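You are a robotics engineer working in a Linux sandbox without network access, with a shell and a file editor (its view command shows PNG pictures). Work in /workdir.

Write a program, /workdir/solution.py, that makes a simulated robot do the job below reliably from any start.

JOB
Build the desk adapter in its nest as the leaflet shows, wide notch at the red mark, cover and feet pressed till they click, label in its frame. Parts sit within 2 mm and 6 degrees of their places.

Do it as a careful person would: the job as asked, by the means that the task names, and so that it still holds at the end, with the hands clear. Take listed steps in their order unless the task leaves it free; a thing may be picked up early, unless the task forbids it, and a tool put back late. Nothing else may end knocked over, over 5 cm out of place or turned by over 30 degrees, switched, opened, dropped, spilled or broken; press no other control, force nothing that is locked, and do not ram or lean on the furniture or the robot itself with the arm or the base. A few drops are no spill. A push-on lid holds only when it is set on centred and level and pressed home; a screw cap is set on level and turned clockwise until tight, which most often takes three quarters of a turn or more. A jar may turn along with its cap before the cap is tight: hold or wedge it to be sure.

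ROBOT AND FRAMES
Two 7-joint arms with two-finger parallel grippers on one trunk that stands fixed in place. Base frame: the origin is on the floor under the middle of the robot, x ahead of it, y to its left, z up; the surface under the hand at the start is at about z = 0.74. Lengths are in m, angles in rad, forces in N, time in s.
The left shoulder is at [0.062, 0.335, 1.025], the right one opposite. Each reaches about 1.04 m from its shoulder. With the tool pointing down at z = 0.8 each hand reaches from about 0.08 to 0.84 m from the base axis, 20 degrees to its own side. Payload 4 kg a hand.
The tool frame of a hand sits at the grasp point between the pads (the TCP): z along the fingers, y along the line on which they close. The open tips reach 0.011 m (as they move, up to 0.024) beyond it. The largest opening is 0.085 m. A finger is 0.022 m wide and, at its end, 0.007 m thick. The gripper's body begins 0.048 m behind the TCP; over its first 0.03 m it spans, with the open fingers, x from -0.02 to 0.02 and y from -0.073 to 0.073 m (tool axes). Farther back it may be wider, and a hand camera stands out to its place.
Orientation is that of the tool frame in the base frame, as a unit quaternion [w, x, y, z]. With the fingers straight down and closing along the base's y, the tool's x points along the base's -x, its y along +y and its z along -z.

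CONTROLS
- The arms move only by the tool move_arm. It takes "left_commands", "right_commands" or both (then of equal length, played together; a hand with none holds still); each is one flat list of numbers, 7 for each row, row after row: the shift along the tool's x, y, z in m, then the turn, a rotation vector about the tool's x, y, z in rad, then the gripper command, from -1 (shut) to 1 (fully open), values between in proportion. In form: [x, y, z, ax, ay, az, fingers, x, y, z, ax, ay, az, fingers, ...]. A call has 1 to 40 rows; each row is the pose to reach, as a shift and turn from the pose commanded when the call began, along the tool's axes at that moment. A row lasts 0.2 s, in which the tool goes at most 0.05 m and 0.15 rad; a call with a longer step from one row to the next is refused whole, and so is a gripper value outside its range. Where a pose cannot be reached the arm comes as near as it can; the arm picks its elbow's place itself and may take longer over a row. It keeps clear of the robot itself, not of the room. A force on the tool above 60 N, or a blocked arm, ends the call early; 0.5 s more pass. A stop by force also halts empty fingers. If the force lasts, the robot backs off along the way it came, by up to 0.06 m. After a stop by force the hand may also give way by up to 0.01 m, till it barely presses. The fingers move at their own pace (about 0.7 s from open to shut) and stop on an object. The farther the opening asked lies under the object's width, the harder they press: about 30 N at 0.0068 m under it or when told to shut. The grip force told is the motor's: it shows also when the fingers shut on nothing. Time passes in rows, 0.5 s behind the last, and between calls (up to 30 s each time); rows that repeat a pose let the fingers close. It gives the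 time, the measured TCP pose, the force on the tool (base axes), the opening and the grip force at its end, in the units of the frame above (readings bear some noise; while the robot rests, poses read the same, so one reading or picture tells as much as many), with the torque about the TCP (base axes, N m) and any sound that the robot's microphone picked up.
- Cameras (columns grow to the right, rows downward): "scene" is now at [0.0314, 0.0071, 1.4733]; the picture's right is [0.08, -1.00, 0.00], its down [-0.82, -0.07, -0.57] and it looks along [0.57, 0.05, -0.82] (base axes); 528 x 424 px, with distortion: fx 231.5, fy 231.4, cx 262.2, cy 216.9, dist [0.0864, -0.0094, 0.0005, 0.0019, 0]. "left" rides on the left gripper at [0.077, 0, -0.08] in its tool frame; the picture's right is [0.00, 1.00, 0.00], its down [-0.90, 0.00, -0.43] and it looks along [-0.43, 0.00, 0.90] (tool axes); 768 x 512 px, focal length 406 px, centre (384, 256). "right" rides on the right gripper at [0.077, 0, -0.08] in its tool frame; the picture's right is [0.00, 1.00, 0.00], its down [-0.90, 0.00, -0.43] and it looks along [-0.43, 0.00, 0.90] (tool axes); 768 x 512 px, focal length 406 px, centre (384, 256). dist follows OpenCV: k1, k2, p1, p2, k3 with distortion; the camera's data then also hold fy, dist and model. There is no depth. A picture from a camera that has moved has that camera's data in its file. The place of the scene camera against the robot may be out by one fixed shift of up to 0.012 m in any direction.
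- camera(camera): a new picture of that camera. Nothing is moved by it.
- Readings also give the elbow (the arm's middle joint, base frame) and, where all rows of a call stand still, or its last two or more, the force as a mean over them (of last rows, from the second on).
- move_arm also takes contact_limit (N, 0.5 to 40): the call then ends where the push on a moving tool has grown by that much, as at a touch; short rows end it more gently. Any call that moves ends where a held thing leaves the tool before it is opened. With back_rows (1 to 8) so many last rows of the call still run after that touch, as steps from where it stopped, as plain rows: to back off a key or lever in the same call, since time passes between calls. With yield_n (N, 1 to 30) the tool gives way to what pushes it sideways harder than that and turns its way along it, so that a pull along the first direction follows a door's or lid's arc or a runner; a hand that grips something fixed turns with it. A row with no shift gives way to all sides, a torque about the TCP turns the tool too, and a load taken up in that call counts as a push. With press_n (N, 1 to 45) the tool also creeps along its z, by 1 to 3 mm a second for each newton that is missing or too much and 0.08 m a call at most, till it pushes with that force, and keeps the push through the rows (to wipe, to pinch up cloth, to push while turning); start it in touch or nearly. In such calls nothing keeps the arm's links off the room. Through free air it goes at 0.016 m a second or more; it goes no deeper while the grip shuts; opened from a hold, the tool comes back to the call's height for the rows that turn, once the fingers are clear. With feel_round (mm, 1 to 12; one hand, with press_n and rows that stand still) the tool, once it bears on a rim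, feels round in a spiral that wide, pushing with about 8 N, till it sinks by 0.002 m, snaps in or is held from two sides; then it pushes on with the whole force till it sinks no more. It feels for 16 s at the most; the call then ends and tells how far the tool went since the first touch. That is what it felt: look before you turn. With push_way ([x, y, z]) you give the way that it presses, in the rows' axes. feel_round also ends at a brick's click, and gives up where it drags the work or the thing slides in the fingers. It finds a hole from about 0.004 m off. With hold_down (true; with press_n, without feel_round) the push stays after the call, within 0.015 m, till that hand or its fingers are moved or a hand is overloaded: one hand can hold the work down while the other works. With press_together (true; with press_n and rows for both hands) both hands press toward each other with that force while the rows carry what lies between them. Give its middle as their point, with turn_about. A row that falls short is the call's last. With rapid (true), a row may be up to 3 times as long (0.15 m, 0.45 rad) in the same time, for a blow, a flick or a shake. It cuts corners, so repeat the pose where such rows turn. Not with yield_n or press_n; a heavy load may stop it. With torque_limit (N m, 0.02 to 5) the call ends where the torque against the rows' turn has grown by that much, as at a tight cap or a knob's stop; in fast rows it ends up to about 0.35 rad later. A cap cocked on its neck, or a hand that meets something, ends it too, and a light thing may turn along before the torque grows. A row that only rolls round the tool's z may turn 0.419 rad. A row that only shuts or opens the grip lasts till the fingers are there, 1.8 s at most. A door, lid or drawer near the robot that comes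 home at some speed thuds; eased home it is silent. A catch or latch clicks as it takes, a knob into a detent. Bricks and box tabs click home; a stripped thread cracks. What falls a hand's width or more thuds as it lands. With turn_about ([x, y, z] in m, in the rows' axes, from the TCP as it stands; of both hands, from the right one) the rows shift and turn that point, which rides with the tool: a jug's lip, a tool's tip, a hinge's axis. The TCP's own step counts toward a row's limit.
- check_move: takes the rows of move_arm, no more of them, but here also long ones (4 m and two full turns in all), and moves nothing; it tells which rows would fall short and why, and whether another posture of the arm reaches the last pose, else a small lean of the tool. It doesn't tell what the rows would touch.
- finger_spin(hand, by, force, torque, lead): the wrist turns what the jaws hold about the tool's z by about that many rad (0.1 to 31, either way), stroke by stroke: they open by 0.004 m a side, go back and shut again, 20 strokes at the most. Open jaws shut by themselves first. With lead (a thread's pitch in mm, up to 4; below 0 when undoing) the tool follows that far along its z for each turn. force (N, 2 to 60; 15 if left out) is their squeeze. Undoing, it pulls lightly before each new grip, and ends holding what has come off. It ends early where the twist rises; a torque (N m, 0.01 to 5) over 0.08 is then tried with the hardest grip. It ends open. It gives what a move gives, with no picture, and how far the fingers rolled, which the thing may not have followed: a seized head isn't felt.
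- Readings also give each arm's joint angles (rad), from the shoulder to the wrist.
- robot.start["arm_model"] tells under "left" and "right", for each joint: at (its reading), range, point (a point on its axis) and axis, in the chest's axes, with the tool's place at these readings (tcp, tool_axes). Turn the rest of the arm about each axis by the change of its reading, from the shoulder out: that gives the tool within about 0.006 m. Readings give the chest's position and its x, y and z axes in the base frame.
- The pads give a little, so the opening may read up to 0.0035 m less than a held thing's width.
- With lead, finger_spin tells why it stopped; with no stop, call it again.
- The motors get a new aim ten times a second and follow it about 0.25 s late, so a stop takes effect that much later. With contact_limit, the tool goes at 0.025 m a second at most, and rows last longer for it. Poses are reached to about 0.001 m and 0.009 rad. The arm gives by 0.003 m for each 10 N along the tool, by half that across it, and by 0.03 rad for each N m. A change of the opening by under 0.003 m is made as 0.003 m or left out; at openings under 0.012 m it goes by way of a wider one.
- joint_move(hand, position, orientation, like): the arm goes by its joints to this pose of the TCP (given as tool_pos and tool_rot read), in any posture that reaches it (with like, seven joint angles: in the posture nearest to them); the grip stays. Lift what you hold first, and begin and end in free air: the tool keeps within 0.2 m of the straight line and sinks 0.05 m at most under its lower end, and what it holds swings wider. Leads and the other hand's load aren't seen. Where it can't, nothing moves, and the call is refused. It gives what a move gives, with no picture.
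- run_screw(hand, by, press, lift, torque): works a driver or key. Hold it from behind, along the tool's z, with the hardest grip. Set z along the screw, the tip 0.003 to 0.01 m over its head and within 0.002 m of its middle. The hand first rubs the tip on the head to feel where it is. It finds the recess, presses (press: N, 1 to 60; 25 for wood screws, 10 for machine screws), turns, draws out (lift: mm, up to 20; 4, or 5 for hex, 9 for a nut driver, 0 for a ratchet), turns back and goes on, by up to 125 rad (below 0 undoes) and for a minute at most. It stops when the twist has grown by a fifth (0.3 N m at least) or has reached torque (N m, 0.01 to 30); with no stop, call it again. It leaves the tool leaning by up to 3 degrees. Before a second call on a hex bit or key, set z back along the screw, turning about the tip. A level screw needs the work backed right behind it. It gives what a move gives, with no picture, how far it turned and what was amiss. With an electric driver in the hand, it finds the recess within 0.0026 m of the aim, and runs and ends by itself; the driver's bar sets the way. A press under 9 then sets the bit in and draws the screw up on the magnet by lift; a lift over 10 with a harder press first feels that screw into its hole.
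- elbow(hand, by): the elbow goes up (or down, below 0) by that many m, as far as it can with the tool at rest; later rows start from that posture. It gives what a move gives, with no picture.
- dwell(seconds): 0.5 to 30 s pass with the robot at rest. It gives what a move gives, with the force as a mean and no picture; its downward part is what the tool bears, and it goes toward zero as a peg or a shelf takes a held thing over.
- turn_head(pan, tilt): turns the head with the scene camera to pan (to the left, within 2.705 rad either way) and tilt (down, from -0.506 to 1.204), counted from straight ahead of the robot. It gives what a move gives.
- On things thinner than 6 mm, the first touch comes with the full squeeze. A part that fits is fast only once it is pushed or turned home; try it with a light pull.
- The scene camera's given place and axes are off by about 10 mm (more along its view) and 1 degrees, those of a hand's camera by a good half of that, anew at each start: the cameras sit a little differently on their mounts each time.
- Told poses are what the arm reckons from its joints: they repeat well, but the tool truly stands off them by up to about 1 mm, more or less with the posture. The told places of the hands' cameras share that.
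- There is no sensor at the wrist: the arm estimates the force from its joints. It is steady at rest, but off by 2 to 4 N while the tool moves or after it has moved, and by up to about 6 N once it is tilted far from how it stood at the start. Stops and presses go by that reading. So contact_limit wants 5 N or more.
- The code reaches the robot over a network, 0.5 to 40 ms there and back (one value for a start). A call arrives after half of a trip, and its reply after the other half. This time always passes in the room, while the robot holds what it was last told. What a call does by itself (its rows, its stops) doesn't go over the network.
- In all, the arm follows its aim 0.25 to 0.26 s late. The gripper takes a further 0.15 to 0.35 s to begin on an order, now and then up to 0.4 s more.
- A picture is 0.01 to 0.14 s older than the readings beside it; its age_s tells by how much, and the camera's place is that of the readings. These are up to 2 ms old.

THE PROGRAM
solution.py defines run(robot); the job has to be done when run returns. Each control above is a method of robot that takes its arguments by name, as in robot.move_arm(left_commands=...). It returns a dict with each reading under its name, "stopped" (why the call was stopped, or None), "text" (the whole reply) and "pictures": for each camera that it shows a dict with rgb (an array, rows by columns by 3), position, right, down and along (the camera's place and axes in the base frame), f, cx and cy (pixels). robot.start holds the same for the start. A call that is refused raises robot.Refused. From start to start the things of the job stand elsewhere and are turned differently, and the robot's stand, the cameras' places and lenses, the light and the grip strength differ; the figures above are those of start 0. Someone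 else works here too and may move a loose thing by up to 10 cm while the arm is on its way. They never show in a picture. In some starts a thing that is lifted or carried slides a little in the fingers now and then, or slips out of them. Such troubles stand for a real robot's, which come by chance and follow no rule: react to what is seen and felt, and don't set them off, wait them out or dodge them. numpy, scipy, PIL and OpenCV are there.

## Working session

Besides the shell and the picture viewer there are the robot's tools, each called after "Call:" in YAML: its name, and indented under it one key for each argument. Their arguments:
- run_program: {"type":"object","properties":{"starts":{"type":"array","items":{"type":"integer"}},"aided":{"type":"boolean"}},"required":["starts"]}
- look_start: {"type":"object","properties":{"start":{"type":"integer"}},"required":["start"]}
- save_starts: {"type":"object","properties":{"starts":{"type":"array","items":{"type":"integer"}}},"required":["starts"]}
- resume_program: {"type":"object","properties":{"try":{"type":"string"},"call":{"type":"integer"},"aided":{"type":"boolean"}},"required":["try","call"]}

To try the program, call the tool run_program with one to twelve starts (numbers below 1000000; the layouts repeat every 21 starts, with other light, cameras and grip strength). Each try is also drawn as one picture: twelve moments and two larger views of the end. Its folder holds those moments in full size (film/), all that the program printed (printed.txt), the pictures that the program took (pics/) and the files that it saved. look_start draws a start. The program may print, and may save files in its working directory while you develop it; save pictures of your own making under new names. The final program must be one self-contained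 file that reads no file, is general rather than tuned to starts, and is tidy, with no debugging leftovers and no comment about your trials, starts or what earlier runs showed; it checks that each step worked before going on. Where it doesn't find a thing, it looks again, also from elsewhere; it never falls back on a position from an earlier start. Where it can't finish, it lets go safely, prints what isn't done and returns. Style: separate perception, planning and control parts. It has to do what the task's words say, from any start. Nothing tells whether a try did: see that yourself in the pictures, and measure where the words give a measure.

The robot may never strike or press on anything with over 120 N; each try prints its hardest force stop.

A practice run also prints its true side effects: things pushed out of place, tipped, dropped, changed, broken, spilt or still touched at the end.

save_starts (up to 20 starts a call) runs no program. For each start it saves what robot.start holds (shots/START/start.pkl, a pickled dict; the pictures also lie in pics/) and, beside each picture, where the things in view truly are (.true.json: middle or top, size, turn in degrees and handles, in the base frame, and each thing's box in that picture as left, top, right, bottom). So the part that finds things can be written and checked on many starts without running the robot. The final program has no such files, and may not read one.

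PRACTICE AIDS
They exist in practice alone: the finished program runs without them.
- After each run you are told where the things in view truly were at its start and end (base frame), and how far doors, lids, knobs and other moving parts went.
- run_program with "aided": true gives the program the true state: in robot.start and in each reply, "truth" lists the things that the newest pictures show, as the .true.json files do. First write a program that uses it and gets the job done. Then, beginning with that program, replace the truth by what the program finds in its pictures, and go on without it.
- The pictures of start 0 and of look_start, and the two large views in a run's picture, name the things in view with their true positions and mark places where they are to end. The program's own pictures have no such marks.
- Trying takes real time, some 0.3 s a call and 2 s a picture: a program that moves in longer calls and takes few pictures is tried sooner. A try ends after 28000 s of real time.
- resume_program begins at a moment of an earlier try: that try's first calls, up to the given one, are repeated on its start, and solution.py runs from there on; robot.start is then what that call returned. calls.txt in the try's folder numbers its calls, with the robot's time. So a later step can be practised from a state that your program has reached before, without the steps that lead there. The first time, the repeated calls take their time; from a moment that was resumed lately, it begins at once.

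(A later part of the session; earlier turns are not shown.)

View /workdir/dev/v2.png

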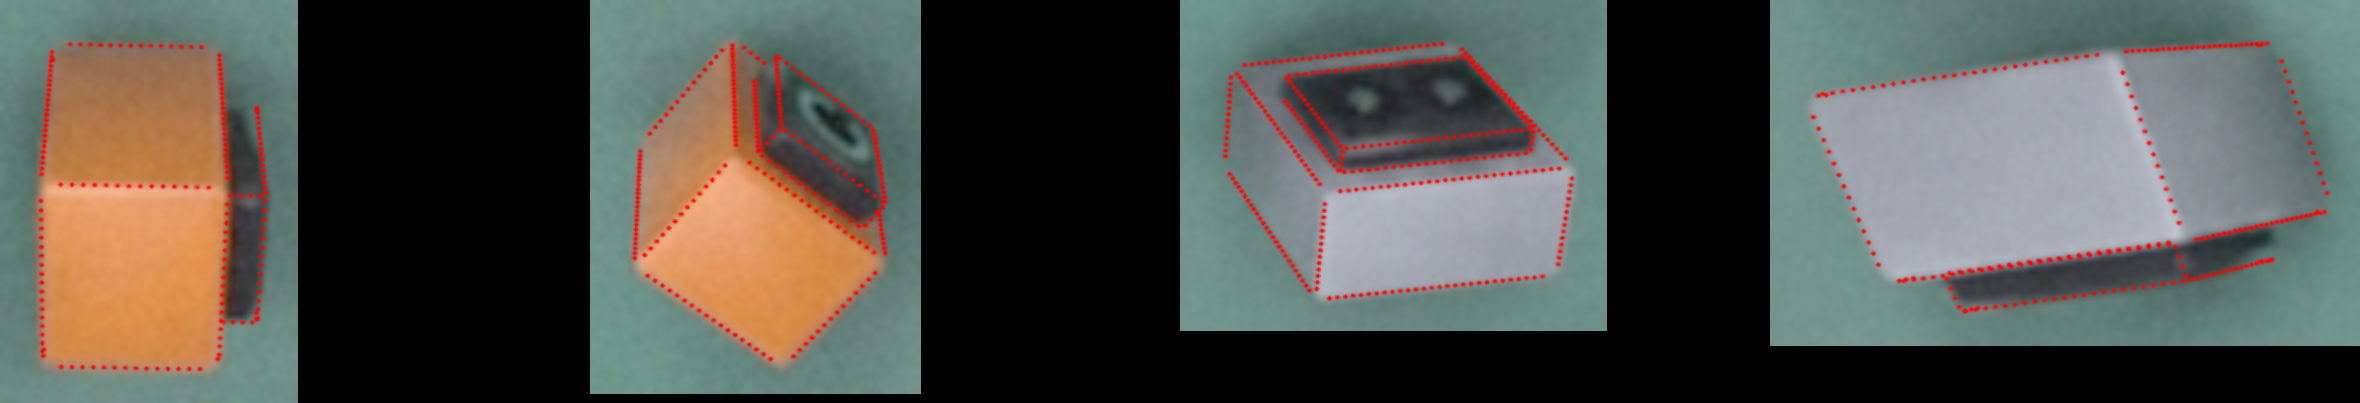

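```bash
cd /workdir; ls; ls dev runs
```

```text
dev
pics
runs
shots
solution.py
start0
dev:
__pycache__
ba0.py
base.py
lay.py
m_fing.py
m_fit.py
m_nest.py
m_parts.py
mont.py
nest_left.pk
nest_right.pk
pfit.py
rect.py
scenes.png
tab.py
tab.txt
v.png
v2.png
v3.png
vis.py
x0.pk

runs:
002_start1
004_start0
005_start0
006_start0
008_start10
```

```bash
cd /workdir/dev; cat vis.py
```

```text
import numpy as np, cv2
from scipy.spatial.transform import Rotation

MM = 1e-3
EX, EY, EZ = np.eye(3)


def turn(vector):
    """Rotation matrix of a rotation vector."""
    return cv2.Rodrigues(np.asarray(vector, float))[0]


def turn_of(R):
    return Rotation.from_matrix(R).as_rotvec()


def frame(p=(0, 0, 0), R=None):
    T = np.eye(4)
    T[:3, 3] = p
    if R is not None:
        T[:3, :3] = R
    return T


def flat(x, y, z, yaw=0.0):
    return frame((x, y, z), turn(EZ * yaw))


def inv(T):
    return frame(-T[:3, :3].T @ T[:3, 3], T[:3, :3].T)


def carry(T, points):
    return np.asarray(points) @ T[:3, :3].T + T[:3, 3]


def unit(v):
    return v / (np.linalg.norm(v, axis=-1, keepdims=True) + 1e-12)


def wrap(angle, period=2 * np.pi):
    return (angle + period / 2) % period - period / 2


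def yaw_of(T):
    return np.arctan2(T[1, 0] - T[0, 1], T[0, 0] + T[1, 1])


def tilt_of(T):
    return np.arccos(np.clip(T[2, 2], -1, 1))


class Shape:
    """Sampled edges of a thing, and boxes that fill it. Built in mm, kept in m."""

    def __init__(self, spacing=1.5):
        self.spacing = spacing
        self.rows, self.blocks = [], []

    def count(self, length):
        return max(1, int(round(length / self.spacing)))

    def line(self, a, b, radius=0.0, out=EZ, span=0.0, tag=0):
        """An edge; with a radius, the outline of a round bar, seen within `span` degrees of `out`."""
        a, b = np.array(a, float), np.array(b, float)
        n = self.count(np.linalg.norm(b - a))
        limit = np.cos(np.radians(span)) if radius else -2.0
        for s in (np.arange(n) + 0.5) / n:
            self.rows.append([*(a + s * (b - a)), *unit(b - a), radius, *unit(np.array(out, float)), limit, tag])

    def path(self, points, closed=False, **kw):
        points = list(points)
        for a, b in zip(points, points[1:] + points[:closed]):
            self.line(a, b, **kw)

    def outline(self, hx, hy, z, cut=0.0, y=0.0, **kw):
        """A level rectangle without its corners."""
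        for s in (-1, 1):
            self.line((s * hx, y - hy + cut, z), (s * hx, y + hy - cut, z), **kw)
            self.line((cut - hx, y + s * hy, z), (hx - cut, y + s * hy, z), **kw)

    def ring(self, centre, radius, axis=2, tag=0):
        u, v = np.eye(3)[(axis + 1) % 3], np.eye(3)[(axis + 2) % 3]
        n = max(12, self.count(2 * np.pi * radius))
        for a in np.arange(n) * 2 * np.pi / n:
            point = np.array(centre) + radius * (u * np.cos(a) + v * np.sin(a))
            self.rows.append([*point, *(v * np.cos(a) - u * np.sin(a)), 0, *EZ, -2, tag])

    def rod(self, a, b, radius, **kw):
        """The two outlines of a cylinder, and its filling."""
        a, b = np.array(a, float), np.array(b, float)
        for sign in (1, -1):
            self.line(a, b, radius=sign * radius, span=180, **kw)
        axis = int(np.argmax(abs(b - a)))
        for wide in (0.38, 0.7, 0.92):
            half = np.roll([0, wide, np.sqrt(1 - wide ** 2)], axis) * radius
            self.block(a - half, b + half)

    def block(self, a, b):
        self.blocks.append([np.minimum(a, b), np.maximum(a, b)])

    def box(self, hx, hy, z0, z1, y=0.0, cut=0.5):
        self.block((-hx, y - hy, z0), (hx, y + hy, z1))
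        self.outline(hx, hy, z1, cut, y)
        self.outline(hx, hy, z0, cut, y)
        for sx, sy in QUADRANTS:
            self.line((sx * hx, y + sy * hy, z0 + cut), (sx * hx, y + sy * hy, z1 - cut))

    def done(self):
        rows = np.array(self.rows)
        self.point, self.tangent, self.radius = rows[:, :3] * MM, rows[:, 3:6], rows[:, 6] * MM
        self.out, self.limit, self.tag = rows[:, 7:10], rows[:, 10], rows[:, 11].astype(int)
        self.boxes = np.array(self.blocks, float).reshape(-1, 2, 3) * MM
        return self

    def hides(self, points, eye, grow=-0.12 * MM):
        """Which points are hidden from the eye, both in the shape's own frame."""
        way = eye - points
        way = 1.0 / np.where(abs(way) < 1e-9, 1e-9, way)
        hidden = np.zeros(len(points), bool)
        for low, high in self.boxes:
            a, b = (low - grow - points) * way, (high + grow - points) * way
            near, far = np.minimum(a, b).max(1), np.maximum(a, b).min(1)
            hidden |= (far > np.maximum(near, 0)) & (near < 1)
        return hidden

    def seen_from(self, eye):
        """The edge points for this eye, and which of them the shape itself leaves in sight."""
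        side = unit(np.cross(self.tangent, eye - self.point))
        facing = (side * self.out).sum(1)
        side *= np.where(self.limit > -1, np.sign(facing), 1.0)[:, None]
        points = self.point + side * self.radius[:, None]
        return points, (abs(facing) >= self.limit) & ~self.hides(points, eye)


QUADRANTS = ((1, 1), (-1, 1), (-1, -1), (1, -1))


class Picture:
    """One picture of a hand camera, with the camera's pose in the base frame."""

    def __init__(self, data, pose):
        self.rgb, self.pose = data['rgb'], pose
        self.f, self.centre = data['f'], np.array([data['cx'], data['cy']]) - 0.5
        self.size = np.array(self.rgb.shape[1::-1])
        self.smooth = cv2.GaussianBlur(self.rgb.astype(np.float32), (0, 0), 0.7)
        self.grains = {}

    @property
    def eye(self):
        return self.pose[:3, 3]

    def project(self, points):
        q = (points - self.eye) @ self.pose[:3, :3]
        return q[..., :2] / np.maximum(q[..., 2:], 1e-3) * self.f + self.centre

    def inside(self, uv, margin=4):
        return ((uv > margin) & (uv < self.size - 1 - margin)).all(-1)

    def sample(self, uv):
        uv = uv.astype(np.float32)
        return cv2.remap(self.smooth, uv[..., 0], uv[..., 1], cv2.INTER_CUBIC, borderMode=cv2.BORDER_REPLICATE)

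    def edges(self, shape, T, others=()):
        """Indices, points, pixels and image normals of the shape's edges in sight."""
        local, free = shape.seen_from(carry(inv(T), self.eye))
        points = carry(T, local)
        uv = self.project(points)
        index = np.flatnonzero(free & self.inside(uv))
        for other, place, grow in others:
            back = inv(place)
            index = index[~other.hides(carry(back, points[index]), carry(back, self.eye), grow)]
        along = self.project(points[index] + shape.tangent[index] @ T[:3, :3].T * 1e-4) - uv[index]
        clear = np.linalg.norm(along, axis=1) > 0.05
        index, along = index[clear], unit(along[clear])
        return index, points[index], uv[index], along[:, ::-1] * [1, -1]

    def grain(self, blur):
        """Edge directions as doubled angles, weighted by trust and spread by `blur` pixels."""
        if blur not in self.grains:
            gx, gy = (cv2.Sobel(self.smooth, cv2.CV_32F, a, 1 - a) / 8 for a in (1, 0))
            xx, yy, xy = (gx * gx).sum(2), (gy * gy).sum(2), (gx * gy).sum(2)
            strength = np.sqrt(xx + yy)
            ridge = np.clip(strength / (cv2.dilate(strength, np.ones((3, 3), np.uint8)) + 1e-6) * 3 - 2, 0, 1)
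            field = np.dstack([xx - yy, 2 * xy]) * (trust(strength) * ridge / (xx + yy + 1e-6))[..., None]
            self.grains[blur] = cv2.GaussianBlur(field.astype(np.float32), (0, 0), blur) * (1.5 * blur)
        return self.grains[blur]

    def agreement(self, shape, T, shifts, blur, others=(), most=160):
        """How well the shape's edges meet the picture's, for each of these shifts from T."""
        _, points, _, normal = self.edges(shape, T, others)
        if len(points) < 8:
            return np.zeros(len(shifts))
        pick = np.linspace(0, len(points) - 1, min(most, len(points))).astype(int)
        nx, ny = normal[pick].T.astype(np.float32)
        R = self.pose[:3, :3]
        q = ((points[pick] - self.eye) @ R).astype(np.float32) + (shifts @ R).astype(np.float32)[:, None]
        u, v = (q[..., k] / q[..., 2] * np.float32(self.f) + np.float32(self.centre[k]) for k in (0, 1))
        field = cv2.remap(self.grain(blur), u, v, cv2.INTER_LINEAR)
        return np.minimum(field[..., 0] * (nx * nx - ny * ny) + field[..., 1] * (2 * nx * ny), 0.8).mean(1)

    def contrast(self, uv, normal, offsets):
        """Colour change per pixel across the edges, at these offsets along their normals."""
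        steps = np.append(offsets - 0.5, offsets[-2:] + 0.5)
        line = uv[:, None] + steps[None, :, None] * normal[:, None]
        along = (normal[:, ::-1] * [1, -1])[:, None]
        colour = sum(self.sample(line + k * along) for k in (-1.3, 0, 1.3)) / 3
        return np.linalg.norm(colour[:, 2:] - colour[:, :-2], axis=2)

    def find_edges(self, uv, normal, reach):
        """The four clearest colour steps across each edge point: their offsets and strengths."""
        if not len(uv):
            return np.zeros((0, 4)), np.zeros((0, 4))
        offsets = np.arange(-np.ceil(reach) - 0.5, np.ceil(reach) + 0.75, 0.5)
        g = self.contrast(uv, normal, offsets)
        left, mid, right = g[:, :-2], g[:, 1:-1], g[:, 2:]
        shift = offsets[1:-1] + 0.25 * (left - right) / np.minimum(left - 2 * mid + right, -1e-6)
        peaks = mid * ((mid >= left) & (mid > right))
        best = np.argsort(-peaks, axis=1)[:, :4]
        strength = np.take_along_axis(peaks, best, 1)
        return np.take_along_axis(shift, best, 1) * (strength > 0), strength


def trust(strength):
    """Weight of an edge: none in the grain, full from a clear step on."""
    return np.clip((strength - 2.0) / 14.0, 0, 1)


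def settle(A, offsets, strength, reach, stiffness, pull, finest=0.8):
    """The linear step that lays the edge points on colour steps, drawing the net ever tighter."""
    step, merit = np.zeros(A.shape[1]), trust(strength)
    for width in np.geomspace(max(reach * 0.7, finest), max(reach * 0.2, finest), 10):
        share = merit * np.exp(-0.5 * ((offsets - (A @ step)[:, None]) / width) ** 2)
        total = share.sum(1)
        aim = (share * offsets).sum(1) / (total + 1e-9)
        weight = np.minimum(total, 1) / (0.8 * width) ** 2
        H = A.T @ (A * weight[:, None]) + stiffness
        step = np.linalg.solve(H, A.T @ (weight * aim) + pull)
    return step, H, share.max(1), aim - A @ step


def grid(*axes):
    """All combinations of values from -half to half, for each (half, step)."""
    ranges = [np.arange(-round(half / step), round(half / step) + 1) * step for half, step in axes]
    return np.stack(np.meshgrid(*ranges, indexing='ij'), -1).reshape(-1, len(axes))


class Fit:
    """A shape's pose as the pictures show it: `match` is the share of its edges that were found."""

    def __init__(self, shape, T, pictures, slack, reaches=(5, 2), others=()):
        stiffness = np.diag(1.0 / np.asarray(slack, float) ** 2)
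        self.T, self.match, self.count = T, 0.0, 0
        for reach in reaches:
            rows = [self.measure(shape, picture, reach, others) for picture in pictures]
            A, offsets, strength, self.index = (np.concatenate(part) for part in zip(*rows))
            self.count = len(A)
            if self.count < 8:
                self.match = 0.0
                return
            gone = inv(T) @ self.T
            pull = -stiffness @ np.r_[gone[:3, 3], turn_of(gone[:3, :3])]
            step, H, self.shares, self.misses = settle(A, offsets, strength, reach, stiffness, pull)
            self.T = self.T @ frame(step[:3], turn(step[3:]))
            self.match, self.spread = self.shares.mean(), np.sqrt(np.diag(np.linalg.inv(H)))

    def measure(self, shape, picture, reach, others):
        index, points, uv, normal = picture.edges(shape, self.T, others)
        q = (points - picture.eye) @ picture.pose[:3, :3]
        push = np.c_[normal, -(normal * q[:, :2]).sum(1) / q[:, 2]] * (picture.f / q[:, 2:])
        push = push @ picture.pose[:3, :3].T @ self.T[:3, :3]
        return np.c_[push, np.cross(carry(inv(self.T), points), push)], *picture.find_edges(uv, normal, reach), index
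```

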